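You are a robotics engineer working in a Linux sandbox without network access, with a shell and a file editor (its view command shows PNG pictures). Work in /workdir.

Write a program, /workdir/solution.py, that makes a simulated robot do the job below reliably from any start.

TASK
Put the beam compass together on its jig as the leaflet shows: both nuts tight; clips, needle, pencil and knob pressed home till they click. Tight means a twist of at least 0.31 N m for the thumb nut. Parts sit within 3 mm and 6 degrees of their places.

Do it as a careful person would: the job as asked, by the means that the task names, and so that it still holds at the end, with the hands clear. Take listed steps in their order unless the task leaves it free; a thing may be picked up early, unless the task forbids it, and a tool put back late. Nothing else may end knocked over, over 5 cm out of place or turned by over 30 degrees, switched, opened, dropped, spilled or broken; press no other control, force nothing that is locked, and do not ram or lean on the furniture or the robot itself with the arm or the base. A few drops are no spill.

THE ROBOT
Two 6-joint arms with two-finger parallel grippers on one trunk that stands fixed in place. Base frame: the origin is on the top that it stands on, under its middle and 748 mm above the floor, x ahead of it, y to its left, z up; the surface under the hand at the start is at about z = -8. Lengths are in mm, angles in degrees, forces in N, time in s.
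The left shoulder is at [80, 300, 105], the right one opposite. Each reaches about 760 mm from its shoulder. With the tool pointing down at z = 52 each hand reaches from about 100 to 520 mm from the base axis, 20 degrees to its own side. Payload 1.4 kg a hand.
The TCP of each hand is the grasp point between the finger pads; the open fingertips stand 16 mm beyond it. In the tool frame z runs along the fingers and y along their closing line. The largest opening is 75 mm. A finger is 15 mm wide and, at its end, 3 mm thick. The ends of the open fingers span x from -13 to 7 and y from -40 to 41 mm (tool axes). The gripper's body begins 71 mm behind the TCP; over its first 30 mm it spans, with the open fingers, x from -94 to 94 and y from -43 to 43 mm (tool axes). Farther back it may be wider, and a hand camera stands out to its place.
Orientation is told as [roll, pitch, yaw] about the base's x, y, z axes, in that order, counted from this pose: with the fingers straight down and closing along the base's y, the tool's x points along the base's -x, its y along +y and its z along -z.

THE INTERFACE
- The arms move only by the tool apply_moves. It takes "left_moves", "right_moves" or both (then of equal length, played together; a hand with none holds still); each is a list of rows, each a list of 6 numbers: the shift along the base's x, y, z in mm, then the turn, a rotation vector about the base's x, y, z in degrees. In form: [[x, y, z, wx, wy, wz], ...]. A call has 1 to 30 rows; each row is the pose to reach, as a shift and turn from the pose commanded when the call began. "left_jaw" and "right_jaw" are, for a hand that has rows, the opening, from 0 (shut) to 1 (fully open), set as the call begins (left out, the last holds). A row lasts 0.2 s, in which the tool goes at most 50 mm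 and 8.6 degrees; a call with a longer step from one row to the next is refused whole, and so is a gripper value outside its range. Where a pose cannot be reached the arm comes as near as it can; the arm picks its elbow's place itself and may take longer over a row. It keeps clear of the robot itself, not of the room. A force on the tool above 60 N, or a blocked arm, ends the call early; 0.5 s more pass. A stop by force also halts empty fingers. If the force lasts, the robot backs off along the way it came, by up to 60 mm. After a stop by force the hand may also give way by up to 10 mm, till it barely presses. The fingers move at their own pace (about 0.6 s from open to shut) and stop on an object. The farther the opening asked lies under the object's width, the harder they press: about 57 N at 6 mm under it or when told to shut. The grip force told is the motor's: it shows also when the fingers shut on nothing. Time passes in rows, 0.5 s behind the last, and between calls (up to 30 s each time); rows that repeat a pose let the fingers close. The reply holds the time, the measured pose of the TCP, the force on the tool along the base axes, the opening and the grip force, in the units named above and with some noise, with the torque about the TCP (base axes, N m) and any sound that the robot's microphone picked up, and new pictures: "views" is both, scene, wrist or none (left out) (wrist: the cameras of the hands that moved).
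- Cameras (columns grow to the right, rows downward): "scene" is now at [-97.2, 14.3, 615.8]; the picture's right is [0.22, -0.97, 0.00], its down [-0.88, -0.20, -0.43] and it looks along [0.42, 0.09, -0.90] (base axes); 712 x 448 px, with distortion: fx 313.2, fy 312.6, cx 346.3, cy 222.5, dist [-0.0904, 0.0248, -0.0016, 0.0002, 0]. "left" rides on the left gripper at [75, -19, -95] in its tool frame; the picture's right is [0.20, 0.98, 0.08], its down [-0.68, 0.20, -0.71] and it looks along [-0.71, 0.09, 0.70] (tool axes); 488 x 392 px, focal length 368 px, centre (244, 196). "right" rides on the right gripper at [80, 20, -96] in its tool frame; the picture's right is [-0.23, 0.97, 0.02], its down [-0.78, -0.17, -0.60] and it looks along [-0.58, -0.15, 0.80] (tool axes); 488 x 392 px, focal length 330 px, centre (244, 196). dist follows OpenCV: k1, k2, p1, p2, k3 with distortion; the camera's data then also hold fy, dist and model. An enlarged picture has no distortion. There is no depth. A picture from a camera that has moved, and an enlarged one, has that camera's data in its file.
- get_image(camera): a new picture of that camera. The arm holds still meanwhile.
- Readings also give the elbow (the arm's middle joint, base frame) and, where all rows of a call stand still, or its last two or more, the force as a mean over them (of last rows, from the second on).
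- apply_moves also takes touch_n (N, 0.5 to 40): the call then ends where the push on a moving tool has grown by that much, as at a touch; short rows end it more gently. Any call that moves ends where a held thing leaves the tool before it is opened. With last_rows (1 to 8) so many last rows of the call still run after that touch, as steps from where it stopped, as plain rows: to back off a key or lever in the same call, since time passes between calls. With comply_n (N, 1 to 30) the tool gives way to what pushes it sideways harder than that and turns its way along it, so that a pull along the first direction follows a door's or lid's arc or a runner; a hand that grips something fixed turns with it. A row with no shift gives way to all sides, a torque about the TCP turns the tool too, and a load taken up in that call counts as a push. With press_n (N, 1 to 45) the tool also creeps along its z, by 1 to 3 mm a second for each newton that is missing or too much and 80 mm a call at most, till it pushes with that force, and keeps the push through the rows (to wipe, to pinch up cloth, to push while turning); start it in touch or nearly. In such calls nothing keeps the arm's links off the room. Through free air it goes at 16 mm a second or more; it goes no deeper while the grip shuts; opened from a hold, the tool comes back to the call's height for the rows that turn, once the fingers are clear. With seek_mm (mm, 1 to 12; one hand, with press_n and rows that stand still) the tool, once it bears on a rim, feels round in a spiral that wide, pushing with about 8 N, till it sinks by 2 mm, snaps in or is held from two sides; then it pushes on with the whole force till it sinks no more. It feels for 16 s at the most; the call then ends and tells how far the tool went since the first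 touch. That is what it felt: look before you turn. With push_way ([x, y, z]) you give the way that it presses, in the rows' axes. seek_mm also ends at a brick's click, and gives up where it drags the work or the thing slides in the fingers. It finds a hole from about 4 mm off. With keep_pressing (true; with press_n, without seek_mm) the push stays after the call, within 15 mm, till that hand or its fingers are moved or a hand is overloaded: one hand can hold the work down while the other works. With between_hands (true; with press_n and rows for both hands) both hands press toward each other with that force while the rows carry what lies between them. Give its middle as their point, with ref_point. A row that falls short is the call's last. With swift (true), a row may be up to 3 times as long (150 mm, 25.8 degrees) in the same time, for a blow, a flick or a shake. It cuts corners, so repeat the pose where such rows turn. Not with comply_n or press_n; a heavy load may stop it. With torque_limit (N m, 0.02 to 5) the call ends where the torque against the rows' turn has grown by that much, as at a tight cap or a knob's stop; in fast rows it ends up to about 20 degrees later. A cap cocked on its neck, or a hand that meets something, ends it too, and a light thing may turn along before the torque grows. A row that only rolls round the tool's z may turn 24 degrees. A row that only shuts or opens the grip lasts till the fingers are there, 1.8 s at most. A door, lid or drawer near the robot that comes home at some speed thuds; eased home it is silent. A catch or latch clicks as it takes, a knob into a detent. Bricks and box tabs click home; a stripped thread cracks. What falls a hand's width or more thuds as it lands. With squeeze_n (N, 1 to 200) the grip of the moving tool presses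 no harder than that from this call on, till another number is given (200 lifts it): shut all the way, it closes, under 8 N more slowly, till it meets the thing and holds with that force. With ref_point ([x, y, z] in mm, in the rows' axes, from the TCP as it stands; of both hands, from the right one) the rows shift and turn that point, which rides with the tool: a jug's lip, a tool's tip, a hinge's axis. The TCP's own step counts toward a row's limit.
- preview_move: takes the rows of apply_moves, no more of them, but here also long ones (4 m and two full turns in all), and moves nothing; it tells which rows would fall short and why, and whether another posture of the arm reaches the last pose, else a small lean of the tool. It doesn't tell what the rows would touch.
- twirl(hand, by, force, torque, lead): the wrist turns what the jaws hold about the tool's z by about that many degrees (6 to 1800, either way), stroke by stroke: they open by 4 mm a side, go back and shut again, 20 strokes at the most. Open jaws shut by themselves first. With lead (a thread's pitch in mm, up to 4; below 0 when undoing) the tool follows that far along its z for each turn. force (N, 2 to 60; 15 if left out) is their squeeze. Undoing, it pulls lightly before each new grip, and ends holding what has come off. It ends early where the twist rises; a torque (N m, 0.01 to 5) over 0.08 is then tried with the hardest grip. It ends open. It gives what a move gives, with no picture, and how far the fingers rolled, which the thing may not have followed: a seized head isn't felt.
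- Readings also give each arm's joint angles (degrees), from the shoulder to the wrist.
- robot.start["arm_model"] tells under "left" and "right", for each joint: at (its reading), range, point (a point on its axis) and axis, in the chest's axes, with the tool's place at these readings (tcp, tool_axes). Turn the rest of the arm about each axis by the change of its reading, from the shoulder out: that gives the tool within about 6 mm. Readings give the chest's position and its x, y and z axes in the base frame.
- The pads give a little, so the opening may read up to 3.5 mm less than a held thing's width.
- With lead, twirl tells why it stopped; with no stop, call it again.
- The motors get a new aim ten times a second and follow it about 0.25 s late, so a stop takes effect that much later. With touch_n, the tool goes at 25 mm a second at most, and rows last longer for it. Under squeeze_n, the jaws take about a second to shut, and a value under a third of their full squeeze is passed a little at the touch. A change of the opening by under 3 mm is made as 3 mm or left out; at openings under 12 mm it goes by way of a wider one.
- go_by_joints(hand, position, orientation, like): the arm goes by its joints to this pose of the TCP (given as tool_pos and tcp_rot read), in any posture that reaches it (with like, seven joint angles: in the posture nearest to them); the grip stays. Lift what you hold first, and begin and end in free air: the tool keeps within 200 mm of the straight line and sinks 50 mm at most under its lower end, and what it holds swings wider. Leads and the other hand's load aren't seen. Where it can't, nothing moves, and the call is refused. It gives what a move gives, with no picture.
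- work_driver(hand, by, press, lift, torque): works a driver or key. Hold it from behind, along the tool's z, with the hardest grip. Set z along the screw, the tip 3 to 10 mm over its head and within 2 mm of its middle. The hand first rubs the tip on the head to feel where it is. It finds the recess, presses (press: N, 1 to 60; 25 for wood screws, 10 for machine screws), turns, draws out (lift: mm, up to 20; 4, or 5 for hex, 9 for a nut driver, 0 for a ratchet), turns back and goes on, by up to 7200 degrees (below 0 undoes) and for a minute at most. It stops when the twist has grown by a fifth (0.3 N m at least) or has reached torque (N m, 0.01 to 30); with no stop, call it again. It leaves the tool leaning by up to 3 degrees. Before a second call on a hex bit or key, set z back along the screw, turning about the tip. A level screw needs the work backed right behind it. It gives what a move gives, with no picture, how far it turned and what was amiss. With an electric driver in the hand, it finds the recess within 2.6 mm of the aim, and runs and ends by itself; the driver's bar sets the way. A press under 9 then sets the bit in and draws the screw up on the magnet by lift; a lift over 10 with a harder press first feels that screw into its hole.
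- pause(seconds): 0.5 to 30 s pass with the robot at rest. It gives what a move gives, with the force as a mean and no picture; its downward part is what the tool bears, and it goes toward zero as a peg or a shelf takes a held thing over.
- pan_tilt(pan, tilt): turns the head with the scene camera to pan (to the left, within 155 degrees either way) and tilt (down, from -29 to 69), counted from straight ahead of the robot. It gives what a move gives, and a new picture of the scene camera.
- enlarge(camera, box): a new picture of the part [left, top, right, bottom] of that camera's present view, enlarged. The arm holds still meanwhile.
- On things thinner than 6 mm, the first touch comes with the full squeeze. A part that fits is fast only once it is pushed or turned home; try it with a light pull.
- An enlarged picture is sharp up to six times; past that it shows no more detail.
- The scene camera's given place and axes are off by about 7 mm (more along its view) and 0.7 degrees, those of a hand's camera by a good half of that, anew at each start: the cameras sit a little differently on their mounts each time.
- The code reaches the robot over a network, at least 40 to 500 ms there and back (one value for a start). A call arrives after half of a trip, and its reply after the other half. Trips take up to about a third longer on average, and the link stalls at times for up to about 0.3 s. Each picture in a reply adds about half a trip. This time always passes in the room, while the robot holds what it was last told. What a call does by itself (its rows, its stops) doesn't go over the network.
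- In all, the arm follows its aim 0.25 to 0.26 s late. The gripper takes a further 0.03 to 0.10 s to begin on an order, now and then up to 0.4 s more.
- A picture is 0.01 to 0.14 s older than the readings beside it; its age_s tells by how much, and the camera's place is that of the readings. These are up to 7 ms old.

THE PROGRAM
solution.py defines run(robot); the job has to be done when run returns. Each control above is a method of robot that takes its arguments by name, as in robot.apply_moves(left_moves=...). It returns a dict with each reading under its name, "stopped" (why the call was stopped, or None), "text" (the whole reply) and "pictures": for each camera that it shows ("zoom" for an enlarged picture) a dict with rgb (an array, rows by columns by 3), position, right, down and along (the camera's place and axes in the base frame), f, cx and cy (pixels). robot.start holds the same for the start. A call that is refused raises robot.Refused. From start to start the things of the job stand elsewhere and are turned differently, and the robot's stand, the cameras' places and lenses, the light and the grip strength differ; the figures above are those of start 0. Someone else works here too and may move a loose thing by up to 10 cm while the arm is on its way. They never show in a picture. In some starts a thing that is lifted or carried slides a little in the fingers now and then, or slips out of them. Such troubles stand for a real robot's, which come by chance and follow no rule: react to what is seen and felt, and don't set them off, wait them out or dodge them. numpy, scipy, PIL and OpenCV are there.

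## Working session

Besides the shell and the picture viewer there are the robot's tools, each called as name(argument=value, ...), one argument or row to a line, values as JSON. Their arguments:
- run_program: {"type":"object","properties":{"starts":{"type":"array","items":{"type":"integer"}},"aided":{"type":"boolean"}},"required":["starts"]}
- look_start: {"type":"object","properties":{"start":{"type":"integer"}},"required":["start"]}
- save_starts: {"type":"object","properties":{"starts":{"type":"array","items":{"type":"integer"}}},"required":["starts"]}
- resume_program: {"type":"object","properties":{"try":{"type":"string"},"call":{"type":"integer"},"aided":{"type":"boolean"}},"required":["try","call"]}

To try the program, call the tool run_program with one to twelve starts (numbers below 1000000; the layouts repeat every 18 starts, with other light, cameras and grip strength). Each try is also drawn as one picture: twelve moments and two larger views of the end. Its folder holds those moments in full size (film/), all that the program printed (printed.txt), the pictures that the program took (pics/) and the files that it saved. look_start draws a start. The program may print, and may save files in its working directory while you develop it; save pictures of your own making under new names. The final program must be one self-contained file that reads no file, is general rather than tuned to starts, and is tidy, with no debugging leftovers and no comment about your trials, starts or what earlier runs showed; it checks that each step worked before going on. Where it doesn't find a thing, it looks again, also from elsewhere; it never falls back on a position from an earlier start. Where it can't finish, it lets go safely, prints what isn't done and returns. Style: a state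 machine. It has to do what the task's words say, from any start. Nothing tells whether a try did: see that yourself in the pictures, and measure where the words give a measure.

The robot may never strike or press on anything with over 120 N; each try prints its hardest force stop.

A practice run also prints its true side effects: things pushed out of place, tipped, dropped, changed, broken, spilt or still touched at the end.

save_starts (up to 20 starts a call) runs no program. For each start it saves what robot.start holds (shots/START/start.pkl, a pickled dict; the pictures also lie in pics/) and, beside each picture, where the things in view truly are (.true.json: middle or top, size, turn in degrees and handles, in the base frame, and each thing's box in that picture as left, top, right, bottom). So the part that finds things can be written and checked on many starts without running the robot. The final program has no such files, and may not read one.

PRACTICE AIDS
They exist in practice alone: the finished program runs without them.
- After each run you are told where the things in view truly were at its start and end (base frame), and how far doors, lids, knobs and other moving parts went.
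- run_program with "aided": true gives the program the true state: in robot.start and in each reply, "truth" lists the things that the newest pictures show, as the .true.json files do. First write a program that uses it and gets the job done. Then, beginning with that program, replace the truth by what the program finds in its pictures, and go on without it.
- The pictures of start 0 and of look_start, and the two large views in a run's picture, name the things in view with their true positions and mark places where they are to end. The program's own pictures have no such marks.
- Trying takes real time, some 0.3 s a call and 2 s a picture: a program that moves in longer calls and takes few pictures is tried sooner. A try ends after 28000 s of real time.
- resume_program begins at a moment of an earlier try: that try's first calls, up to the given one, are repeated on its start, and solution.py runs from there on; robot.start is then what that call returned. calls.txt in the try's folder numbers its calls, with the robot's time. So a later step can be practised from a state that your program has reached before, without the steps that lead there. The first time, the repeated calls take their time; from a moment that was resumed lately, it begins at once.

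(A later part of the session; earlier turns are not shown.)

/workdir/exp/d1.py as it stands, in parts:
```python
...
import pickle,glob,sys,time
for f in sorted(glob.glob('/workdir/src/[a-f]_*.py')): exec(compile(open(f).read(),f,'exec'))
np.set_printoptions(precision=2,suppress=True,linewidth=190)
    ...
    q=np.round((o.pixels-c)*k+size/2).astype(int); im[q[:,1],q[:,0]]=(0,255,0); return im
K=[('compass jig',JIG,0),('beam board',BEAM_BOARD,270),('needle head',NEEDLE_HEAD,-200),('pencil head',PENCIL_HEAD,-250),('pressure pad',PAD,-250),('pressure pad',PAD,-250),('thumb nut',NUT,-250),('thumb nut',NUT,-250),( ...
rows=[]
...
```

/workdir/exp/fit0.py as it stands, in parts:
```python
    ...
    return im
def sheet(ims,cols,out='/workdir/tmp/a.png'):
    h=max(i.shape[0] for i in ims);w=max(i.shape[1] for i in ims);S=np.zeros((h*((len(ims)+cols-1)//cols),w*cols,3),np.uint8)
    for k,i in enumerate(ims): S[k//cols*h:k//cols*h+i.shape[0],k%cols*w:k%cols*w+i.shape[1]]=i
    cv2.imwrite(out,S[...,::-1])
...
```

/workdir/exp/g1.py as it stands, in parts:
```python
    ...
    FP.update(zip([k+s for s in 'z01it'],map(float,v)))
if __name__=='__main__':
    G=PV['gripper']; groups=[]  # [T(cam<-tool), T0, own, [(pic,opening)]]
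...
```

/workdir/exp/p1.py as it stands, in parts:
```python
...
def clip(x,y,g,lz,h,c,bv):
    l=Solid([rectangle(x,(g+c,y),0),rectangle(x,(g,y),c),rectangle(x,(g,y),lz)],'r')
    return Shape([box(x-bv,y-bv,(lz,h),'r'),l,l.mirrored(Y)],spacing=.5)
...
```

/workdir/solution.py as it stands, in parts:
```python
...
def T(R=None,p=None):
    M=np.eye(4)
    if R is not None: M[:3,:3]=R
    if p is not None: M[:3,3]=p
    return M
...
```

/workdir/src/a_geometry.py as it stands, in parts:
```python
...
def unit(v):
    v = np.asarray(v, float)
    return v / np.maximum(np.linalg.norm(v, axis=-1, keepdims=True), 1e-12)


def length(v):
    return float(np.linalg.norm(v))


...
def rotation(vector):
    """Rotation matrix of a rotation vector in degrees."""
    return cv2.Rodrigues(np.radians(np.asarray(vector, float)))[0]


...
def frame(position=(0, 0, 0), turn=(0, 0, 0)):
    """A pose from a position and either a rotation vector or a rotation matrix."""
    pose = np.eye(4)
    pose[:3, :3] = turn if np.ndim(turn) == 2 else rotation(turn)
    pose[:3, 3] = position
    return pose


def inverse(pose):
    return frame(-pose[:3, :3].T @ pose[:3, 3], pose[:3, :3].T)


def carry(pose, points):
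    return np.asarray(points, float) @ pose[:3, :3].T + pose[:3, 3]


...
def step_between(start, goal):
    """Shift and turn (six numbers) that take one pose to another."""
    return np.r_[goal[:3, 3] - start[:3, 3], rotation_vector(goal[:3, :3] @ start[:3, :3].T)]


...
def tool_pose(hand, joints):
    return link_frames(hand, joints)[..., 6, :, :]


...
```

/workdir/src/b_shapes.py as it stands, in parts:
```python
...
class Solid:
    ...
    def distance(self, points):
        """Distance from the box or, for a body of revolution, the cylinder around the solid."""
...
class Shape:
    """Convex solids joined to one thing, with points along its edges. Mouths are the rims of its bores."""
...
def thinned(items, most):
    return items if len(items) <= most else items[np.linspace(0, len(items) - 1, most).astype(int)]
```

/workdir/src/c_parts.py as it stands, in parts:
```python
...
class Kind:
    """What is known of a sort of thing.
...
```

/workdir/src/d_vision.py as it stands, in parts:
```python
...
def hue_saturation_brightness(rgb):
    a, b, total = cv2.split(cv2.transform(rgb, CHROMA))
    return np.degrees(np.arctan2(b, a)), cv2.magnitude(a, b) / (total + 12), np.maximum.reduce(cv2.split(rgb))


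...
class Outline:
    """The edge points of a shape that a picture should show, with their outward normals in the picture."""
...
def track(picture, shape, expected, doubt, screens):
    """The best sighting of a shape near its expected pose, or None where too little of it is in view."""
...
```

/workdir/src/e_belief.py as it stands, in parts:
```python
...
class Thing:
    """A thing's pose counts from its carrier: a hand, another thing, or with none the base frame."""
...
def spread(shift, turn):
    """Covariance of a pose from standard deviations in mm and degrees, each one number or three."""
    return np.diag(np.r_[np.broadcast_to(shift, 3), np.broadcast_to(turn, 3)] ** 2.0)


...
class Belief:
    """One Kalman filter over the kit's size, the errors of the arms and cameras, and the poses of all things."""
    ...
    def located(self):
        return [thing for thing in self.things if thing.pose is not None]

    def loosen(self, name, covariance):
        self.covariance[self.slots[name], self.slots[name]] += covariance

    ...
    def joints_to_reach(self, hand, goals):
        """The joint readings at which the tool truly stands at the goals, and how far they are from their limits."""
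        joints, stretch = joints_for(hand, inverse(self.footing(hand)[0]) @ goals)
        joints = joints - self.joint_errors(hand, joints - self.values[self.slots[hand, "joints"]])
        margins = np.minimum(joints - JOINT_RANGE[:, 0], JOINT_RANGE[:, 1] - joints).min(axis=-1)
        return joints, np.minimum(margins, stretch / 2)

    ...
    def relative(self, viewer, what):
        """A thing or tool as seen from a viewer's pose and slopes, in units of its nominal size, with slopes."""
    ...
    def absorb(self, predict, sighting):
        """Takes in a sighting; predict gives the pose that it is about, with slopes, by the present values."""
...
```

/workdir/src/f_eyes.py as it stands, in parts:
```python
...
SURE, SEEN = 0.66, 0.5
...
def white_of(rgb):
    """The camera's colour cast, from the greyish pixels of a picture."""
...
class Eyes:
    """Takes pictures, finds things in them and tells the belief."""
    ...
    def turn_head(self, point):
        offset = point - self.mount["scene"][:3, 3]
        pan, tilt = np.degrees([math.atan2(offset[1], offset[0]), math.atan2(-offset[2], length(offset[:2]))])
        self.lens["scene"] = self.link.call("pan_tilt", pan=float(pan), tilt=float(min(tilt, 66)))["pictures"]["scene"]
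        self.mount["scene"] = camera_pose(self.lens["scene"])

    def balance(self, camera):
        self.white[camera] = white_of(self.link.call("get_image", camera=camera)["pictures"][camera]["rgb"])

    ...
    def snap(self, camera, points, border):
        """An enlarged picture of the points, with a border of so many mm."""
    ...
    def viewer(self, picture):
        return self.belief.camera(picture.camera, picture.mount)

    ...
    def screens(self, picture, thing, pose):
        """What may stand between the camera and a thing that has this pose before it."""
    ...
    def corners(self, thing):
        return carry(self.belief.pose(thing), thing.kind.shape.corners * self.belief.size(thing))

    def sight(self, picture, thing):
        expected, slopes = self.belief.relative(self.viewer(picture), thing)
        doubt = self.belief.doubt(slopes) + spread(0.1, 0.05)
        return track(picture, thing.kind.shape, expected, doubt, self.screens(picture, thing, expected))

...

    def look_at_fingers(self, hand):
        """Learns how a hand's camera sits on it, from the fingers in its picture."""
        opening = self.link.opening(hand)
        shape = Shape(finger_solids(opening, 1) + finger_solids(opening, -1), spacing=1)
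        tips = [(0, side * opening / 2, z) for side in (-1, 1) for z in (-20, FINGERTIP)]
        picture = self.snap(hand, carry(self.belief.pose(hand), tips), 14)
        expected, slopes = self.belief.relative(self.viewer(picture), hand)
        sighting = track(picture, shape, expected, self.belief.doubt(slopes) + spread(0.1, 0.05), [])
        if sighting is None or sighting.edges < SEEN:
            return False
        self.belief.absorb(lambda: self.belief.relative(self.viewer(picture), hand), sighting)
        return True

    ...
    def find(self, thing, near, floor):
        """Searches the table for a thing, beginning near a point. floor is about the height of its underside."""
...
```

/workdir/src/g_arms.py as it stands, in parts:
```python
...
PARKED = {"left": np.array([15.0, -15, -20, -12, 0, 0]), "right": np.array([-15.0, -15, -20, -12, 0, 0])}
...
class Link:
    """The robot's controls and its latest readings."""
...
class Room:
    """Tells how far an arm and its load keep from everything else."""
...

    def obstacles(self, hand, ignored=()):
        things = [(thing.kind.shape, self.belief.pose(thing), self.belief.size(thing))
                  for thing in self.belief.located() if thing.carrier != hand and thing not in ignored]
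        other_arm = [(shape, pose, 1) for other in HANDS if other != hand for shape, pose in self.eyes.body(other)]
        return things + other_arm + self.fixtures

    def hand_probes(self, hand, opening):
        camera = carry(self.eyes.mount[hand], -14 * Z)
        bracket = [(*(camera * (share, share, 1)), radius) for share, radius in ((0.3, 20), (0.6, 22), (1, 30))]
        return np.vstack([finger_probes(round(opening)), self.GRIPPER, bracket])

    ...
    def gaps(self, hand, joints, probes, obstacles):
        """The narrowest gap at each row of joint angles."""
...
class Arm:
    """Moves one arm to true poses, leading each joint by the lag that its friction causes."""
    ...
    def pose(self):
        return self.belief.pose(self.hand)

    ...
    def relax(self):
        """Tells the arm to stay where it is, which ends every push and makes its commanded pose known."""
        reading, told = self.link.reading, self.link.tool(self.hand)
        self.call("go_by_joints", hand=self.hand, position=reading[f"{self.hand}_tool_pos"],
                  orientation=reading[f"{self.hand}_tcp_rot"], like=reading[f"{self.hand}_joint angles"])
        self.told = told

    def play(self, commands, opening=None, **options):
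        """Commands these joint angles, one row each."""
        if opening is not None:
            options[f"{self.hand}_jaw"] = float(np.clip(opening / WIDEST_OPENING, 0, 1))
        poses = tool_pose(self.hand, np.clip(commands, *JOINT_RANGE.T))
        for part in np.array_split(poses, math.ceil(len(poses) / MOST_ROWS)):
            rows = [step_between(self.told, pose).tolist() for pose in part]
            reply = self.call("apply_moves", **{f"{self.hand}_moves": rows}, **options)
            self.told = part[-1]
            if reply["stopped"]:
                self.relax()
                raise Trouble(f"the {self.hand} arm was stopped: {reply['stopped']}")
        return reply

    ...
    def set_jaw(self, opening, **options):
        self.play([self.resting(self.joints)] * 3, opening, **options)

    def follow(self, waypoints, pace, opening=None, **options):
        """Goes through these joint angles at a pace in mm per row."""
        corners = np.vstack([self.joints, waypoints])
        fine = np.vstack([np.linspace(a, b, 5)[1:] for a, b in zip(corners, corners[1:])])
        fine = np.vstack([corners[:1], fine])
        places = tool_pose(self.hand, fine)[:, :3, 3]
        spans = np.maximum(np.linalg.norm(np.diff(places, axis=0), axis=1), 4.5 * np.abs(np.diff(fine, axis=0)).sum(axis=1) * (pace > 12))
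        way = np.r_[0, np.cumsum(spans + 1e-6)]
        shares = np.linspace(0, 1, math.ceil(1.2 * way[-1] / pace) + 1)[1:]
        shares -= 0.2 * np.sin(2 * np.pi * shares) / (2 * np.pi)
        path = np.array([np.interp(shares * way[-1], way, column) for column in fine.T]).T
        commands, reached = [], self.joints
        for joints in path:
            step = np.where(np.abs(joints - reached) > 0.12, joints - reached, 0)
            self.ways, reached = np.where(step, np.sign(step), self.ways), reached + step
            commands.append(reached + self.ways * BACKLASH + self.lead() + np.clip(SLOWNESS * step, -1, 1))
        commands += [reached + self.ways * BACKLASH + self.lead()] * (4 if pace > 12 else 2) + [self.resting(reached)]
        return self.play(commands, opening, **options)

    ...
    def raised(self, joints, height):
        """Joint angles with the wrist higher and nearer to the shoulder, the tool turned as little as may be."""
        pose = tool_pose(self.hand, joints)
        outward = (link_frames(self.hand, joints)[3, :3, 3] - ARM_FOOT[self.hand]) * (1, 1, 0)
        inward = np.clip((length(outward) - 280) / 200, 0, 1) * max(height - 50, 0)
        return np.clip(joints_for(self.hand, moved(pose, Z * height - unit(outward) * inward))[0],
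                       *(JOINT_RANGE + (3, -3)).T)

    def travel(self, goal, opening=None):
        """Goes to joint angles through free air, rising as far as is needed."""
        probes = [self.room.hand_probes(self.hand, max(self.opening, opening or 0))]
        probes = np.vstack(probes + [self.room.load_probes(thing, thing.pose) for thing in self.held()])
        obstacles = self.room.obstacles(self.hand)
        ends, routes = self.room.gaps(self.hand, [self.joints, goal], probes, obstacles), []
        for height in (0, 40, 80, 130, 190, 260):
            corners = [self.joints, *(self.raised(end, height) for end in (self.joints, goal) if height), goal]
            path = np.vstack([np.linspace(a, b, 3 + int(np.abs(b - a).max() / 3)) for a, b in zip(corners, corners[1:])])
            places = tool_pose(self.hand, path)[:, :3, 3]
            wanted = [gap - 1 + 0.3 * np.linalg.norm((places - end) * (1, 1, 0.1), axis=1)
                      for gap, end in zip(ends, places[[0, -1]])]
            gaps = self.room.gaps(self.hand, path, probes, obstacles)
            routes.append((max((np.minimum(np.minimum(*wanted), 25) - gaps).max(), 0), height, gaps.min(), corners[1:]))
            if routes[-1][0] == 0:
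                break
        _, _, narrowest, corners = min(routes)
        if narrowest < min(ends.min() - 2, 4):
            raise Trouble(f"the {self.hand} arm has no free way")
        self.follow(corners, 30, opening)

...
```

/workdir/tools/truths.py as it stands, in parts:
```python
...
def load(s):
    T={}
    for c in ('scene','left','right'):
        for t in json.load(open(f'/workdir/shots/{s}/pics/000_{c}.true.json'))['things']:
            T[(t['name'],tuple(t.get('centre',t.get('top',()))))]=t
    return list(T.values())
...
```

View /workdir/runs/012_start0/film.png

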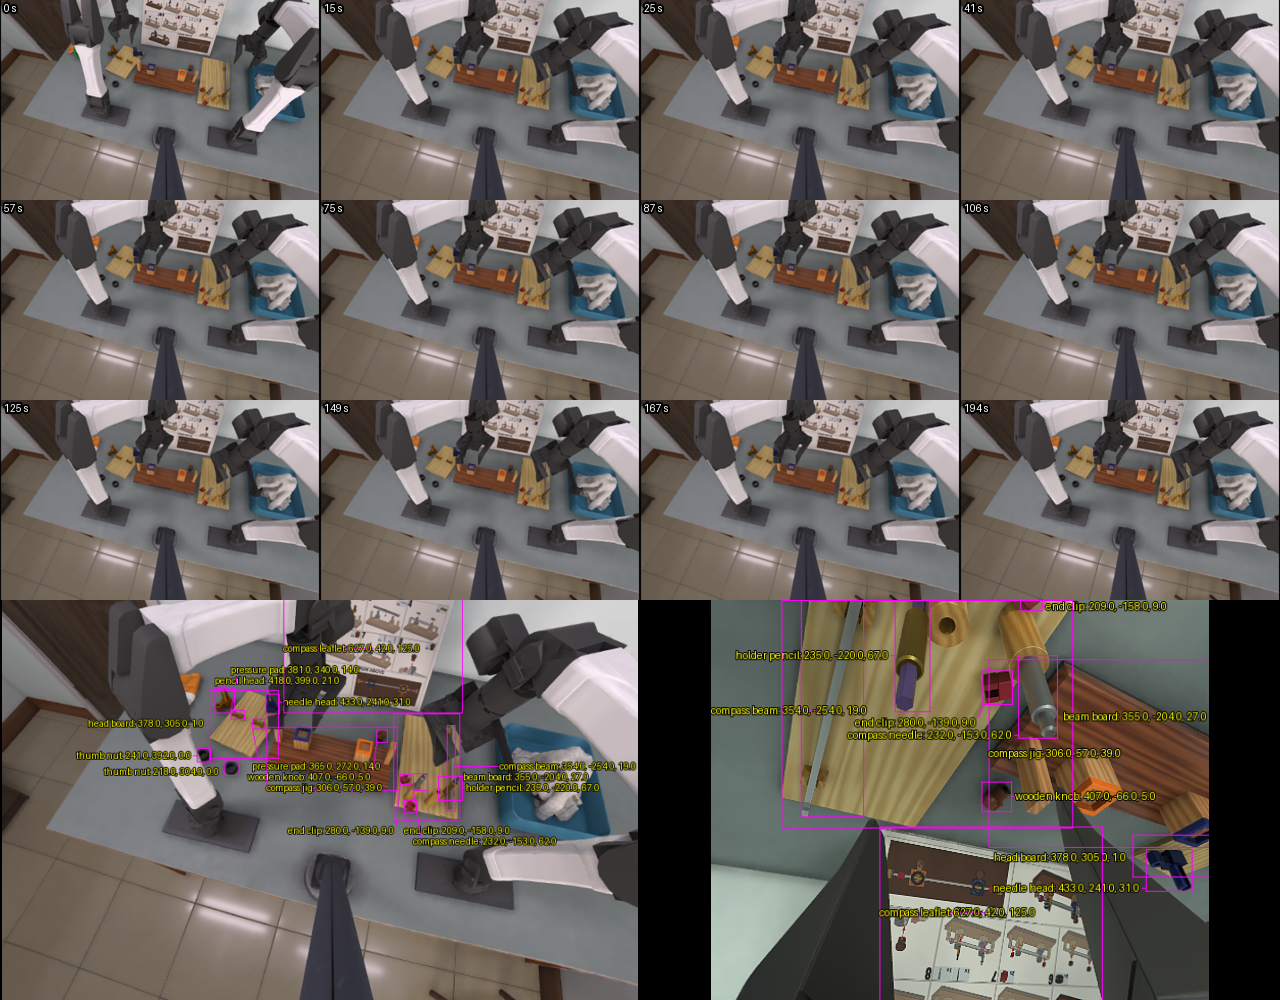

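```bash
cd /workdir && df -h . | tail -1 && du -sh runs && cat > src/h_planner.py <<'E'


# --------------------------------------------------------------------------- choosing a grasp

PITCHES = np.arange(-180, 180, 7.5)


@dataclass
class Grasp:
    """How a hand takes a thing: the tool's pose counts from the thing, and twin turns the goal to suit it."""
    hand: str
    tool: np.ndarray
    width: float
    opening: float
    standoff: float
    twin: np.ndarray
    cost: float


def twins_of(kind, scale):
    middle = frame(kind.shape.middle * scale)
    turns = [frame(turn=Z * spin) @ frame(turn=turn)
             for turn in (UPRIGHT, *kind.twins) for spin in (range(0, 360, 15) if kind.round else (0,))]
    return np.array([middle @ turn @ inverse(middle) for turn in turns])


@lru_cache
def grips_of(kind, scale):
    """Tool poses in the thing's frame, with the width between the fingers and the way back that clears the thing."""
    tools, widths, standoffs = [], [], []
    for (point, axis, width, reach), side, pitch in itertools.product(kind.grips, (-1, 1), PITCHES):
        along = rotation(axis * pitch) @ (-Z if abs(axis[2]) < 0.5 else Y)
        position = np.array(point) * scale + along * (reach * scale - FINGERTIP)
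        tool = frame(position, np.c_[np.cross(side * axis, along), side * axis, along])
        inside = carry(inverse(tool), thinned(kind.shape.points, 200) * scale)
        standoff = FINGERTIP - inside[np.abs(inside[:, 0]) < 25, 2].min()
        if standoff < 55:
            tools, widths, standoffs = tools + [tool], widths + [width * scale], standoffs + [standoff + 6]
    return np.array(tools), np.array(widths), np.array(standoffs)


class Planner:
    """Finds a grasp that works both where a thing lies and where it is to go."""

    def __init__(self, belief, room):
        self.belief, self.room = belief, room

    def strain(self, hand, tools, standoffs, lift):
        """A cost of each tool pose, endless unless the arm also reaches it lifted and drawn back."""
        poses = np.array([tools] * 3)
        poses[1, :, 2, 3] += lift
        poses[2, :, :3, 3] -= tools[:, :3, 2] * standoffs[:, None]
        joints, margins = self.belief.joints_to_reach(hand, poses)
        margin, lean = margins.min(axis=0), np.degrees(np.arccos(np.clip(-tools[:, 2, 2], -1, 1)))
        cost = (lean / 25) ** 2 + (np.maximum(14 - margin, 0) / 7) ** 2 + (joints[0, :, 5] / 100) ** 2
        return np.where((margin > 3) & (lean < 100), cost, np.inf), joints[0]

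    def crowding(self, hand, joints, width, obstacles, spares):
        """A cost of the nearness of other things, with the widest opening that is worth having."""
        choices = []
        for spare in spares:
            gap = self.room.gaps(hand, joints, self.room.hand_probes(hand, width + spare), obstacles)[0]
            cost = (max(5 - gap, 0) / 2.5) ** 2 + (spares[0] - spare) / 10
            choices.append((cost if gap > 0.5 else np.inf, width + spare))
            if gap > 5:
                break
        return min(choices)

    def grasp(self, thing, start, goal, lifts, straight=False, hands=HANDS):
        """The best grasp to take a thing from one pose to another, or None. A straight one points down at the goal."""
        tools, widths, standoffs = grips_of(thing.kind, round(self.belief.scale, 2))
        twins, options = twins_of(thing.kind, self.belief.scale), []
        for hand in hands:
            picking, pick_joints = self.strain(hand, start @ tools, standoffs, lifts[0])
            usable = np.flatnonzero(picking < 12)
            for twin in twins if len(usable) else ():
                ends = goal @ twin @ tools[usable]
                placing, place_joints = self.strain(hand, ends, standoffs[usable], lifts[1])
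                options += [(picking[k] + cost, hand, k, twin, pick_joints[k], joints)
                            for k, cost, joints, end in zip(usable, placing, place_joints, ends)
                            if cost < np.inf and (not straight or end[:3, 2] @ goal[:3, 2] < -0.999)]
        obstacles = {hand: self.room.obstacles(hand, [thing], with_arm=False) for hand in hands}
        best, known = None, {}

        def crowding(hand, joints, width, spares):
            key = hand, tuple(joints.round(1)), spares
            if key not in known:
                known[key] = self.crowding(hand, joints, width, obstacles[hand], spares)
            return known[key]

        for cost, hand, k, twin, pick_joints, place_joints in sorted(options, key=lambda each: each[0]):
            if best and (cost > best.cost or len(known) > 150):
                break
            crowded, opening = crowding(hand, pick_joints, widths[k], (20, 13, 8))
            if crowded < np.inf:
                cost += crowded + crowding(hand, place_joints, widths[k], (9,))[0]
                if cost < (best.cost if best else np.inf):
                    best = Grasp(hand, tools[k], widths[k], opening, standoffs[k], twin, cost)
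        return best
E
python3 - <<'E'
p='/workdir/src/g_arms.py'; s=open(p).read()
s=s.replace('''    def obstacles(self, hand, ignored=()):''','''    def obstacles(self, hand, ignored=(), with_arm=True):''').replace('return things + other_arm + self.fixtures','return things + self.fixtures + (other_arm if with_arm else [])')
open(p,'w').write(s)
p='/workdir/src/f_eyes.py'; s=open(p).read()
a=s.index('    def sight('); b=s.index('    def look_at_fingers')
s=s[:a]+'''    def sight(self, picture, thing, slack=(0.1, 0.05)):
        expected, slopes = self.belief.relative(self.viewer(picture), thing)
        doubt = self.belief.doubt(slopes) + spread(*slack)
        return track(picture, thing.kind.shape, expected, doubt, self.screens(picture, thing, expected))

    def observe(self, picture, thing):
        """Looks for a thing near where it is believed to be. True if seen, False if missing, None if out of sight."""
        sighting = self.sight(picture, thing)
        if sighting is None or sighting.share * thing.kind.shape.radius < 2.5:
            return None
        if sighting.score < SURE:
            slack = 3, min(6, 200 / thing.kind.shape.radius)
            shifted = self.sight(picture, thing, slack)
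            if shifted and shifted.score > max(sighting.score, SEEN) + 0.08:
                self.belief.loosen(thing, spread(*slack))
                sighting = shifted
        if sighting.score < SEEN:
            return False if sighting.share > 0.3 else None
        self.belief.absorb(lambda: self.belief.relative(self.viewer(picture), thing), sighting)
        return True

    def look(self, camera, things, points=None, border=15):
        """Takes one picture of the points, or else of the things, and observes each thing."""
        points = np.vstack([self.corners(thing) for thing in things]) if points is None else points
        picture = self.snap(camera, points, border)
        return [self.observe(picture, thing) for thing in things]

'''+s[b:]
open(p,'w').write(s)
E
mkdir -p dev && cat > dev/harness.py <<'E'


# ===================== development harness (not part of the final program)
import pickle, os, sys, time, traceback, re
np.set_printoptions(precision=2, suppress=True, linewidth=200)
class Dev: calls=0; file=None; link=None; truth={}; last=None; job=None
def log(*a):
    if Dev.file is None: Dev.file=open('log.txt','w',buffering=1)
    print(f"{Dev.calls} {Dev.link.reading['time_s'] if Dev.link else 0:.0f}s",*a,file=Dev.file)
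_call=Link.call
def call(self,name,**k):
    Dev.link=self; Dev.calls+=1
    try: r=_call(self,name,**k)
    except Trouble as e: log('REFUSED',e); raise
    for t in r.get('truth') or []: Dev.truth[t['name'],tuple(t.get('centre',()))]=dict(t,call=Dev.calls)
    if name not in('enlarge','get_image'):
        extra=[l for l in r['text'].split('\n') if l and not re.match(r'(time_s|left_|right_|chest|head pan|truth)',l)]
        if r['stopped'] or name in('twirl',) or any(x in k for x in('press_n','torque_limit','touch_n')) or 'sound' in r: log('  CALL',name,{a:b for a,b in k.items() if 'moves' not in a},r['stopped'],' | '.join(extra)[:400])
    return r
Link.call=call
_sight=Eyes.sight
def sight(self,pic,t,*a):
    s=_sight(self,pic,t,*a); Dev.sights=getattr(Dev,'sights',[])[-3:]+[s]; return s
Eyes.sight=sight
_observe=Eyes.observe
def observe(self,pic,t):
    Dev.sights=[]; B=self.belief; M0,_=B.relative(self.viewer(pic),t); r=_observe(self,pic,t); M,_=B.relative(self.viewer(pic),t)
    d=step_between(M0,M)
    log('   see',pic.camera,t.name,r,' '.join(f'[{s.score:.2f} e{s.edges:.2f} c{s.colour:.2f} sh{s.share:.2f} su{s.surprise:.0f}]' for s in Dev.sights if s),f'd {length(d[:3]):.1f}mm {length(d[3:]):.1f}deg')
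    if OVERLAYS:
        if not hasattr(pic,'ov'): pic.ov=pic.rgb.copy(); pic.n=Dev.calls
        o=Outline(pic,t.kind.shape,M,self.screens(pic,t,M),600); q=np.round(o.pixels).astype(int)
        for dx,dy in((0,0),(1,0),(0,1),(1,1)): pic.ov[q[:,1]+dy,q[:,0]+dx]=(0,255,0) if r else (255,0,255)
        os.makedirs('ov',exist_ok=True); cv2.imwrite(f'ov/{pic.n:04d}.jpg',pic.ov[...,::-1])
    return r
Eyes.observe=observe
OVERLAYS=True
def _shared(): return {k:v for k,v in globals().items() if isinstance(v,(Kind,Shape)) or (isinstance(v,type) and v.__module__==Kind.__module__)}
def checkpoint(job,tag):
    ids={id(v):k for k,v in _shared().items()}; ids[id(job.link.robot)]='robot'; ids[id(job.eyes.tiles)]='tiles'
    class P(pickle.Pickler):
        def persistent_id(s,o): return ids.get(id(o))
    os.makedirs('ck',exist_ok=True)
    with open(f'ck/{Dev.calls}.pkl','wb') as f: P(f).dump((job,Dev.calls,Dev.truth))
    log('CHECKPOINT',tag,f'cpu {time.process_time():.0f}')
def restore(path,robot):
    class U(pickle.Unpickler):
        def persistent_load(s,k): return robot if k=='robot' else {} if k=='tiles' else globals()[k]
    job,Dev.calls,Dev.truth=U(open(path,'rb')).load(); Dev.link=job.link; return job
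def photo(job,cam,point,border,tag=''):
    p=job.eyes.snap(cam,np.array(point,float),border); os.makedirs('ov',exist_ok=True); cv2.imwrite(f'ov/{Dev.calls:04d}.jpg',p.rgb[...,::-1]); log('photo',cam,tag)
def run(robot):
    try: main(robot)
    except Exception: log(traceback.format_exc()); print(traceback.format_exc()[-600:])
    log('END cpu',round(time.process_time()))
E
cat > src/i_job.py <<'E'


# --------------------------------------------------------------------------- the job

def tolerance(axes, shifts, turns):
    return np.kron(np.eye(2), axes[:3, :3]) @ np.sqrt(spread(shifts, turns))


class Job:
    def __init__(self, robot):
        self.link = Link(robot)
        kinds = [("jig", JIG), ("beam board", BEAM_BOARD), ("leaflet", LEAFLET), ("needle head", NEEDLE_HEAD),
                 ("pencil head", PENCIL_HEAD), ("beam", BEAM), ("pad 1", PAD), ("pad 2", PAD), ("nut 1", NUT),
                 ("nut 2", NUT), ("clip 1", CLIP), ("clip 2", CLIP), ("needle", NEEDLE), ("pencil", PENCIL), ("knob", KNOB)]
        self.things = {name: Thing(name, kind) for name, kind in kinds}
        self.jig = self.things["jig"]
        self.belief = Belief(list(self.things.values()))
        self.eyes = Eyes(self.link, self.belief)
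        self.room = Room(self.belief, self.eyes, self.jig)
        self.arms = {hand: Arm(hand, self.link, self.belief, self.room) for hand in HANDS}
        self.planner = Planner(self.belief, self.room)

    def park(self, hand):
        if np.abs(self.arms[hand].joints - PARKED[hand]).max() > 5:
            self.arms[hand].travel(PARKED[hand])

    def viewpoints(self, hand, point, distance):
        """Joint angles, well clear of everything, at which the hand's camera sees a point from that distance."""
        turns = [rotation(Z * yaw) @ rotation((roll, pitch, 0)) @ FINGERS_DOWN
                 for yaw in range(-180, 180, 20) for pitch in (-20, 0, 20, 40, 55) for roll in (-25, 0, 25)]
        ahead = carry(self.eyes.mount[hand], unit((0, -0.15, 1)) * distance)
        joints, margins = self.belief.joints_to_reach(hand, np.array([frame(point - turn @ ahead, turn) for turn in turns]))
        joints = thinned(joints[(margins > 8) & (np.abs(joints[:, 0]) < 75)], 60)
        if len(joints):
            probes = self.room.hand_probes(hand, WIDEST_OPENING)
            joints = joints[self.room.gaps(hand, joints, probes, self.room.obstacles(hand)) > 45]
        return joints

    def calibrate(self, hand):
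        """Shows the jig to the hand's camera in postures that differ as much as may be."""
        arm, middle = self.arms[hand], carry(self.belief.pose(self.jig), 50 * Z)
        views, seen = np.vstack([self.viewpoints(hand, middle, distance) for distance in (280, 380)]), [arm.joints]
        for count in range(5):
            apart = np.linalg.norm(views[:, None] - np.array(seen), axis=2).min(axis=1)
            seen.append(views[apart.argmax() if count else apart.argmin()])
            arm.travel(seen[-1], 40 if count == 0 else WIDEST_OPENING)
            if count == 0:
                self.eyes.balance(hand)
                self.eyes.look_at_fingers(hand)
                arm.set_jaw(WIDEST_OPENING)
            self.eyes.look(hand, [self.jig], border=40)
E
cat > dev/x1.py <<'E'
def main(robot):
    J=Job(robot); B=J.belief; E=J.eyes; T=J.things
    for h,a in J.arms.items():
        a.relax(); a.follow([a.raised(a.joints,150),PARKED[h]],30)
    E.turn_head(np.array([320,0,0.])); E.balance('scene')
    log('jig',E.find(J.jig,np.array([300,0,0]),-5),B.pose(J.jig)[:3,3],B.scale)
    for n,off in (('beam board',270),('needle head',-200),('pencil head',-250),('pad 1',-250),('pad 2',-250),('nut 1',-250),('nut 2',-250),('clip 1',230),('clip 2',230),('knob',200)):
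        P=B.pose(J.jig); ok=E.find(T[n],carry(P,(off,0,0)),P[2,3]+(8 if T[n].kind.grips else 0)); log(n,ok,ok and carry(B.pose(T[n]),T[n].kind.shape.middle*B.scale))
    for n,m in (('needle','compass needle'),('pencil','holder pencil'),('beam','compass beam')):
        t=[v for k,v in Dev.truth.items() if k[0]==m][0]; P=frame(t['centre'],Z*t['yaw'])@frame(-T[n].kind.shape.middle*B.scale)
        B.put(T[n],P,spread(3,3)); E.look('scene',[T[n]],border=30)
    J.room.fixtures.append((Shape([box(230,(200,420),(0,270),'paper')],spacing=100),B.pose(J.jig),1))
    checkpoint(J,'surveyed')
    for h in HANDS:
        J.calibrate(h); J.park(h)
        for k in ('foot','joints','sag','camera'): s=B.slots[h,k]; log(h,k,B.values[s],np.sqrt(np.diag(B.covariance)[s]))
    for t in B.located(): log(t.name,carry(B.pose(t),t.kind.shape.middle*B.scale))
    checkpoint(J,'calibrated')
E
cat > dev/mk.sh <<'E'
#!/bin/bash
# usage: dev/mk.sh script.py [RESUME path]
cd /workdir; (cat src/*.py dev/harness.py; echo "RESUME='$2'"; cat $1) > solution.py; python3 -m py_compile solution.py
for d in runs/*; do n=${d#runs/}; [[ ${n:0:3} > 011 ]] && rm -rf $d/pics; done; true
E
chmod +x dev/mk.sh; dev/mk.sh dev/x1.py
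```

```text
/dev/vda        252G  3.5G   78G   5% /
2.0G	runs
```

run_program(
  starts=[2],
  aided=true,
)

```text
start 2: the program ran to its end; ended at 256 s after 146 calls; force stops 0; side effects: none; picture: runs/014_start2/film.png
truly, at the start (base frame, mm): needle head middle [406.0, 161.0, 26.0], turned 63.0 degrees; pencil head middle [336.0, 346.0, 35.0], turned -176.0 degrees; compass beam middle [323.0, -289.0, 24.0], turned 4.0 degrees; pressure pad middle [241.0, 317.0, 19.0], turned -87.0 degrees; pressure pad middle [245.0, 242.0, 19.0], turned -87.0 degrees; thumb nut middle [188.0, 335.0, 14.0], turned 152.0 degrees; end clip middle [394.0, -75.0, 6.0], turned 95.0 degrees; thumb nut middle [290.0, 226.0, 14.0], turned -145.0 degrees; end clip middle [366.0, -201.0, 15.0], turned 179.0 degrees; compass needle middle [200.0, -203.0, 65.0], turned -86.0 degrees; holder pencil middle [204.0, -253.0, 70.0], turned -86.0 degrees; wooden knob middle [172.0, -155.0, 10.0], turned 160.0 degrees; beam board middle [320.0, -242.0, 31.0], turned -86.0 degrees; head board middle [249.0, 280.0, 7.0], turned -87.0 degrees; white t-shirt middle [356.0, -543.0, 37.0], its own corners (two of the hem, then the upper outer ends) [[353.0, -481.0, 4.0], [360.0, -544.0, 4.0], [264.0, -586.0, 4.0], [432.0, -491.0, 4.0]], the middle of its top edge [356.0, -634.0, 6.0], 19% lying open; flag middle [342.0, 549.0, 17.0], its own corners [[316.0, 472.0, 4.0], [282.0, 567.0, 0.0], [284.0, 633.0, 0.0], [439.0, 520.0, 1.0]], 36% lying open
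truly, at the end (base frame, mm): needle head middle [406.0, 161.0, 26.0], turned 63.0 degrees; pencil head middle [336.0, 346.0, 35.0], turned -176.0 degrees; compass beam middle [323.0, -289.0, 24.0], turned 4.0 degrees; pressure pad middle [241.0, 317.0, 19.0], turned -87.0 degrees; pressure pad middle [245.0, 242.0, 19.0], turned -87.0 degrees; thumb nut middle [188.0, 335.0, 14.0], turned 152.0 degrees; end clip middle [394.0, -75.0, 6.0], turned 95.0 degrees; thumb nut middle [290.0, 226.0, 14.0], turned -145.0 degrees; end clip middle [366.0, -201.0, 15.0], turned 179.0 degrees; compass needle middle [200.0, -203.0, 65.0], turned -86.0 degrees; holder pencil middle [204.0, -253.0, 70.0], turned -86.0 degrees; wooden knob middle [172.0, -155.0, 10.0], turned 160.0 degrees; white t-shirt middle [356.0, -543.0, 37.0], its own corners (two of the hem, then the upper outer ends) [[353.0, -481.0, 4.0], [360.0, -544.0, 4.0], [264.0, -586.0, 4.0], [432.0, -491.0, 4.0]], the middle of its top edge [356.0, -634.0, 6.0], 19% lying open; beam board middle [320.0, -242.0, 31.0], turned -86.0 degrees; head board middle [249.0, 280.0, 7.0], turned -87.0 degrees; laundry tray middle [350.0, -542.0, 25.0], turned -88.0 degrees
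truly, parts that move: light switch rocker turns from -7 (shut) to 7 (open) degrees: 7 at the start, 7 to 7 on the way, 7 at the end
```

```bash
cd /workdir && cat $(ls -d runs/* | tail -1)/log.txt
```

```text
14 25s    see scene jig True [0.79 e0.86 c0.82 sh1.00 su5] d 3.5mm 1.3deg
14 25s jig True [298.75  -0.18 -12.46] 1.0004263863033516
47 57s    see scene beam board True [0.70 e0.73 c0.91 sh0.97 su3] d 2.0mm 0.4deg
47 57s beam board True [ 315.89 -257.08   17.32]
52 61s    see scene needle head True [0.82 e0.83 c1.00 sh1.00 su3] d 13.3mm 4.9deg
52 61s needle head True [413.18 146.05  17.65]
53 61s    see scene pencil head True [0.83 e0.85 c0.94 sh1.00 su0] d 2.9mm 1.1deg
53 61s pencil head True [343.56 332.38  24.86]
54 61s    see scene pad 1 True [0.86 e0.87 c0.97 sh1.00 su1] d 5.8mm 3.0deg
54 61s pad 1 True [249.3  304.68   6.76]
55 61s    see scene pad 2 True [0.84 e0.86 c0.97 sh1.00 su1] d 9.6mm 3.0deg
55 61s pad 2 True [252.33 229.12   8.05]
56 61s    see scene nut 1 True [0.78 e0.85 c0.78 sh0.77 su0] d 5.1mm 1.8deg
56 61s nut 1 True [196.   322.77   2.49]
57 61s    see scene nut 2 True [0.79 e0.84 c0.86 sh1.00 su1] d 0.8mm 7.0deg
57 61s nut 2 True [295.68 211.62   5.54]
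60 68s    see scene clip 1 True [0.73 e0.80 c0.79 sh1.00 su0] d 0.3mm 3.8deg
60 68s clip 1 True [ 361.14 -215.39    5.07]
63 68s    see scene clip 2 True [0.72 e0.74 c0.96 sh1.00 su3] d 14.5mm 4.1deg
63 68s clip 2 True [388.12 -90.32  -1.25]
100 89s knob False False
102 98s    see scene needle True [0.81 e0.89 c0.88 sh0.66 su13] d 14.8mm 1.0deg
103 98s    see scene pencil True [0.66 e0.78 c0.70 sh0.68 su7] d 9.7mm 0.7deg
104 98s    see scene beam True [0.65 e0.74 c0.75 sh0.92 su5] [0.66 e0.74 c0.75 sh0.92 su3] d 7.6mm 2.0deg
104 98s CHECKPOINT surveyed cpu 14
109 107s    see left jig True [0.53 e0.71 c0.40 sh0.96 su3] [0.53 e0.71 c0.41 sh0.96 su2] d 16.1mm 4.7deg
112 120s    see left jig False [0.44 e0.64 c0.25 sh0.91 su5] [0.45 e0.64 c0.25 sh0.91 su2] d 0.0mm 0.0deg
116 137s    see left jig True [0.59 e0.77 c0.46 sh1.00 su4] [0.60 e0.77 c0.46 sh1.00 su2] d 6.7mm 0.9deg
119 147s    see left jig True [0.59 e0.76 c0.44 sh0.77 su1] [0.59 e0.77 c0.44 sh0.77 su0] d 1.0mm 0.3deg
123 167s    see left jig True [0.51 e0.71 c0.34 sh0.94 su7] [0.52 e0.71 c0.35 sh0.94 su1] d 3.8mm 0.5deg
125 177s left foot [ 8.58 -5.81 -5.14 -0.27 -0.83 -0.  ] [2.68 2.46 3.12 0.28 0.28 0.1 ]
125 177s left joints [0.32 0.51 0.09 2.69 1.11 2.84] [0.41 0.31 0.95 0.74 0.2  0.33]
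125 177s left sag [0.   0.06 0.1  0.24 0.72 0.  ] [0.   0.03 0.08 0.24 0.35 0.  ]
125 177s left camera [ 1.07 -3.79 -2.55 -0.11 -0.1   0.36] [0.29 0.27 0.24 0.12 0.12 0.09]
130 186s    see right jig False [0.46 e0.68 c0.30 sh0.92 su11] [0.47 e0.68 c0.30 sh0.92 su6] d 0.0mm 0.0deg
133 198s    see right jig False [0.12 e0.23 c0.07 sh0.75 su9] [0.34 e0.58 c0.09 sh0.73 su9] d 0.0mm 0.0deg
137 216s    see right jig False [0.50 e0.69 c0.36 sh0.92 su6] [0.51 e0.71 c0.36 sh0.92 su4] d 0.0mm 0.0deg
140 225s    see right jig True [0.52 e0.75 c0.36 sh0.67 su11] [0.53 e0.74 c0.36 sh0.67 su9] d 46.9mm 8.9deg
144 246s    see right jig False [0.46 e0.68 c0.30 sh1.00 su9] [0.48 e0.68 c0.30 sh1.00 su3] d 0.0mm 0.0deg
146 256s right foot [ 7.46 -0.72  1.75 -0.27  0.46 -0.01] [4.13 4.1  4.27 0.73 0.72 0.1 ]
146 256s right joints [-1.55  1.71  0.49  3.58 -1.5   6.7 ] [0.94 1.02 1.22 1.07 0.85 0.97]
146 256s right sag [0.   0.06 0.1  0.22 0.7  0.  ] [0.   0.06 0.08 0.3  0.4  0.  ]
146 256s right camera [-1.45 -0.75 -3.31  0.14 -0.04  0.13] [0.34 0.39 0.26 0.17 0.14 0.08]
146 256s jig [278.26   7.96  42.97]
146 256s beam board [ 318.77 -246.04   24.53]
146 256s needle head [407.25 156.25  20.9 ]
146 256s pencil head [337.03 342.15  28.16]
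146 256s beam [ 318.91 -291.17   21.46]
146 256s pad 1 [243.05 314.3    9.91]
146 256s pad 2 [245.99 238.48  11.88]
146 256s nut 1 [189.32 331.81   6.56]
146 256s nut 2 [289.71 221.18   9.2 ]
146 256s clip 1 [ 365.06 -205.07    7.71]
146 256s clip 2 [391.57 -79.26   0.93]
146 256s needle [ 196.95 -204.6    63.42]
146 256s pencil [ 200.75 -254.62   66.84]
146 256s CHECKPOINT calibrated cpu 17
146 256s END cpu 17
```

```bash
cd /workdir && cat > dev/ov.py <<'E'
import sys,glob,cv2,numpy as np,os
# ov.py run(prefix or -) cols width calls...   (a-b ranges)
def rundir(p): return sorted(glob.glob('/workdir/runs/*'))[-1] if p=='-' else sorted(glob.glob('/workdir/runs/'+p.replace(':','*start')+('*' if ':' not in p else '')))[-1]
if __name__=='__main__':
    d=rundir(sys.argv[1]); cols=int(sys.argv[2]); w=int(sys.argv[3]); fs=[]
    for a in sys.argv[4:]:
        lo,_,hi=a.partition('-'); fs+=[f for n in range(int(lo),int(hi or lo)+1) for f in glob.glob(f'{d}/ov/{n:04d}.jpg')]
    h=int(w*.8); ims=[]
    for f in fs:
        im=cv2.imread(f); H,W=im.shape[:2]; c=max(0,(W-int(H/.8))//2); im=cv2.resize(im[:,c:W-c],(w,h),interpolation=cv2.INTER_AREA); im=np.uint8(255*(im/255.)**.8); cv2.putText(im,os.path.basename(f)[:4],(2,12),0,.45,(0,255,255)); ims.append(im)
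    ims+=[ims[0]*0]*(-len(ims)%cols); cv2.imwrite('/workdir/tmp/a.png',np.vstack([np.hstack(ims[i:i+cols]) for i in range(0,len(ims),cols)]))
E
python3 dev/ov.py - 5 280 109-144
```

```text
(no output)
```

View /workdir/tmp/a.png

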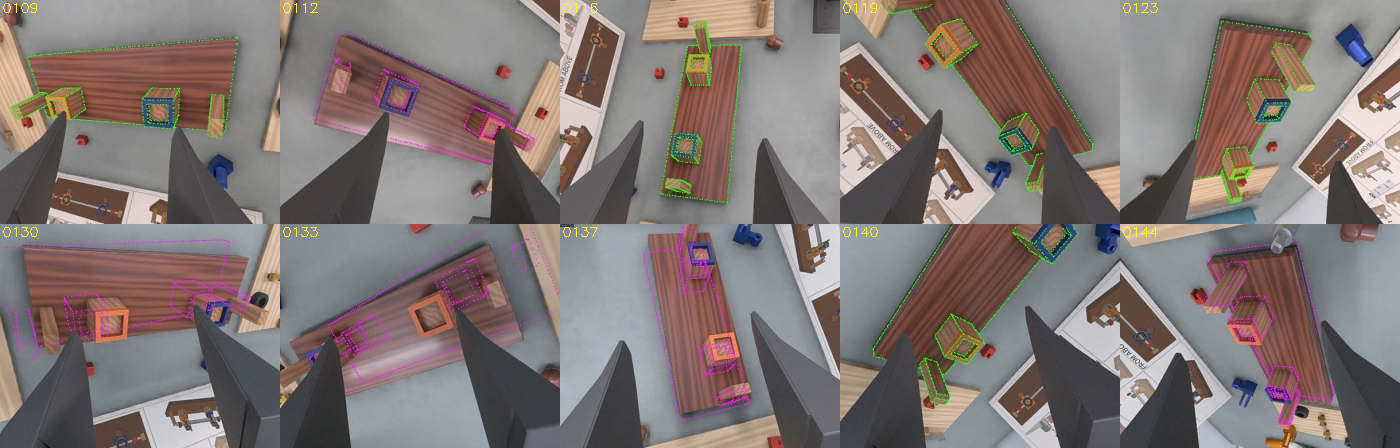

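```bash
cd /workdir && python3 - <<'E'
p='dev/harness.py'; s=open(p).read()
s=s.replace("    if OVERLAYS:\n","""    if DUMP: 
        os.makedirs('dump',exist_ok=True); sh={id(v):k for k,v in _shared().items()}
        pickle.dump(dict(camera=pic.camera,white=pic.white,f=pic.focal,c=pic.centre+.5,jpg=cv2.imencode('.jpg',pic.rgb[...,::-1],[1,95,cv2.IMWRITE_JPEG_SAMPLING_FACTOR,cv2.IMWRITE_JPEG_SAMPLING_FACTOR_444])[1],kind=sh[id(t.kind)],M0=M0,M=M,doubt=D0,ok=r,best=max(filter(None,Dev.sights),key=lambda s:s.score).pose if any(Dev.sights) else None,
            screens=[(_shapes()[id(a)],b,c) for a,b,c in self.screens(pic,t,M0)]),open(f'dump/{Dev.calls:04d}_{t.name.replace(" ","")}.pkl','wb'))
    if OVERLAYS:
""").replace("M0,_=B.relative(self.viewer(pic),t); r=","M0,S0=B.relative(self.viewer(pic),t); D0=B.doubt(S0); r=").replace("OVERLAYS=True","""OVERLAYS=DUMP=True
def _shapes(): return {**{id(v.shape):k+'.shape' for k,v in globals().items() if isinstance(v,Kind)},**{id(v):f'FINGERS[{k}]' for k,v in FINGERS.items()},**{id(v):f'ARM_BODY[{k}]' for k,v in ARM_BODY.items()},id(CAMERA_BODY):'CAMERA_BODY'}""")
open(p,'w').write(s)
p='src/g_arms.py'; s=open(p).read()
a=s.index('        places = tool_pose(self.hand, fine)'); b=s.index('        way = np.r_')
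s=s[:a]+'''        poses = tool_pose(self.hand, fine)
        shifts, turns = np.linalg.norm([step_between(*pair).reshape(2, 3) for pair in zip(poses, poses[1:])], axis=2).T
        spans = np.maximum(shifts, 4.8 * np.maximum(turns, np.abs(np.diff(fine, axis=0)).max(axis=1)))
'''+s[b:]
s=s.replace('self.follow(corners, 30, opening)','self.follow(corners, 33, opening)').replace('np.linspace(a, b, 5)[1:]','np.linspace(a, b, 9)[1:]')
s=s.replace('''            reply = self.call("apply_moves", **{f"{self.hand}_moves": rows}, **options)''','''            steps = [step_between(*pair) for pair in zip([self.told, *part], part)]
            swift = any(length(step[:3]) > 48 or length(step[3:]) > 8.2 for step in steps)
            reply = self.call("apply_moves", **{f"{self.hand}_moves": rows}, swift=swift, **options)''')
open(p,'w').write(s)
E
ls runs/014_start2/pics | tail -30 | head -12; python3 - <<'E'
import glob
for f in sorted(glob.glob('/workdir/src/[a-f]_*.py')): exec(open(f).read())
np.set_printoptions(precision=2,suppress=True,linewidth=190)
for n,pts in ((109,dict(wal=(130,75),col=(163,96),post=(217,115),board=(30,160),tab=(130,20))),(112,dict(wal=(90,110),wal2=(150,105),post=(62,80),board=(250,150))),(123,dict(wal=(120,90),post=(170,60),col=(150,85))),(130,dict(wal=(130,80),col=(108,105),post=(50,130),org=(98,128),red=(90,145))),(133,dict(wal=(110,140),wal2=(80,110),post=(213,66),org=(133,95)))):
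    im=cv2.imread(f'/workdir/runs/014_start2/ov/{n:04d}.jpg')[...,::-1].copy(); w=white_of(im); c=np.array(hue_saturation_brightness(cv2.GaussianBlur(np.float32(im/w),(0,0),2)))
    print(n,w,{k:c[:,int(v*392/224),int(u*488/280)].round(2).tolist() for k,(u,v) in pts.items()}.__repr__().replace('0000','')[:10],' '.join(f'{k} {c[:,int(v*392/224),int(u*488/280)]}' for k,(u,v) in pts.items()))
E
```

```text
107_zoom.json
107_zoom.png
110_left.json
110_left.png
111_zoom.json
111_zoom.png
113_zoom.json
113_zoom.png
117_zoom.json
117_zoom.png
123_zoom.json
123_zoom.png
109 [1. 1. 1.] {'wal': [8 wal [  8.55   0.2  118.56] col [ 13.14   0.18 123.  ] post [ 20.27   0.2  154.29] board [-34.51   0.01  59.73] tab [-163.9     0.    141.22]
112 [1.   1.   0.99] {'wal': [4 wal [  4.52   0.16 124.21] wal2 [  1.51   0.13 115.58] post [ -7.64   0.18 169.68] board [ -2.63   0.17 187.47]
123 [1. 1. 1.] {'wal': [1 wal [ 10.24   0.26 125.16] post [ 21.68   0.2  150.47] col [ 17.79   0.25 122.63]
130 [0.94 1.   1.05] {'wal': [1 wal [ 10.14   0.25 124.48] col [ -5.88   0.22 189.44] post [ 20.78   0.16 114.64] org [125.06   0.01 101.99] red [  2.28   0.44 143.97]
133 [0.94 1.   1.06] {'wal': [- wal [ -2.84   0.06 177.65] wal2 [-25.28   0.23 133.66] post [ 18.59   0.15 153.06] org [  9.78   0.25 164.28]
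```

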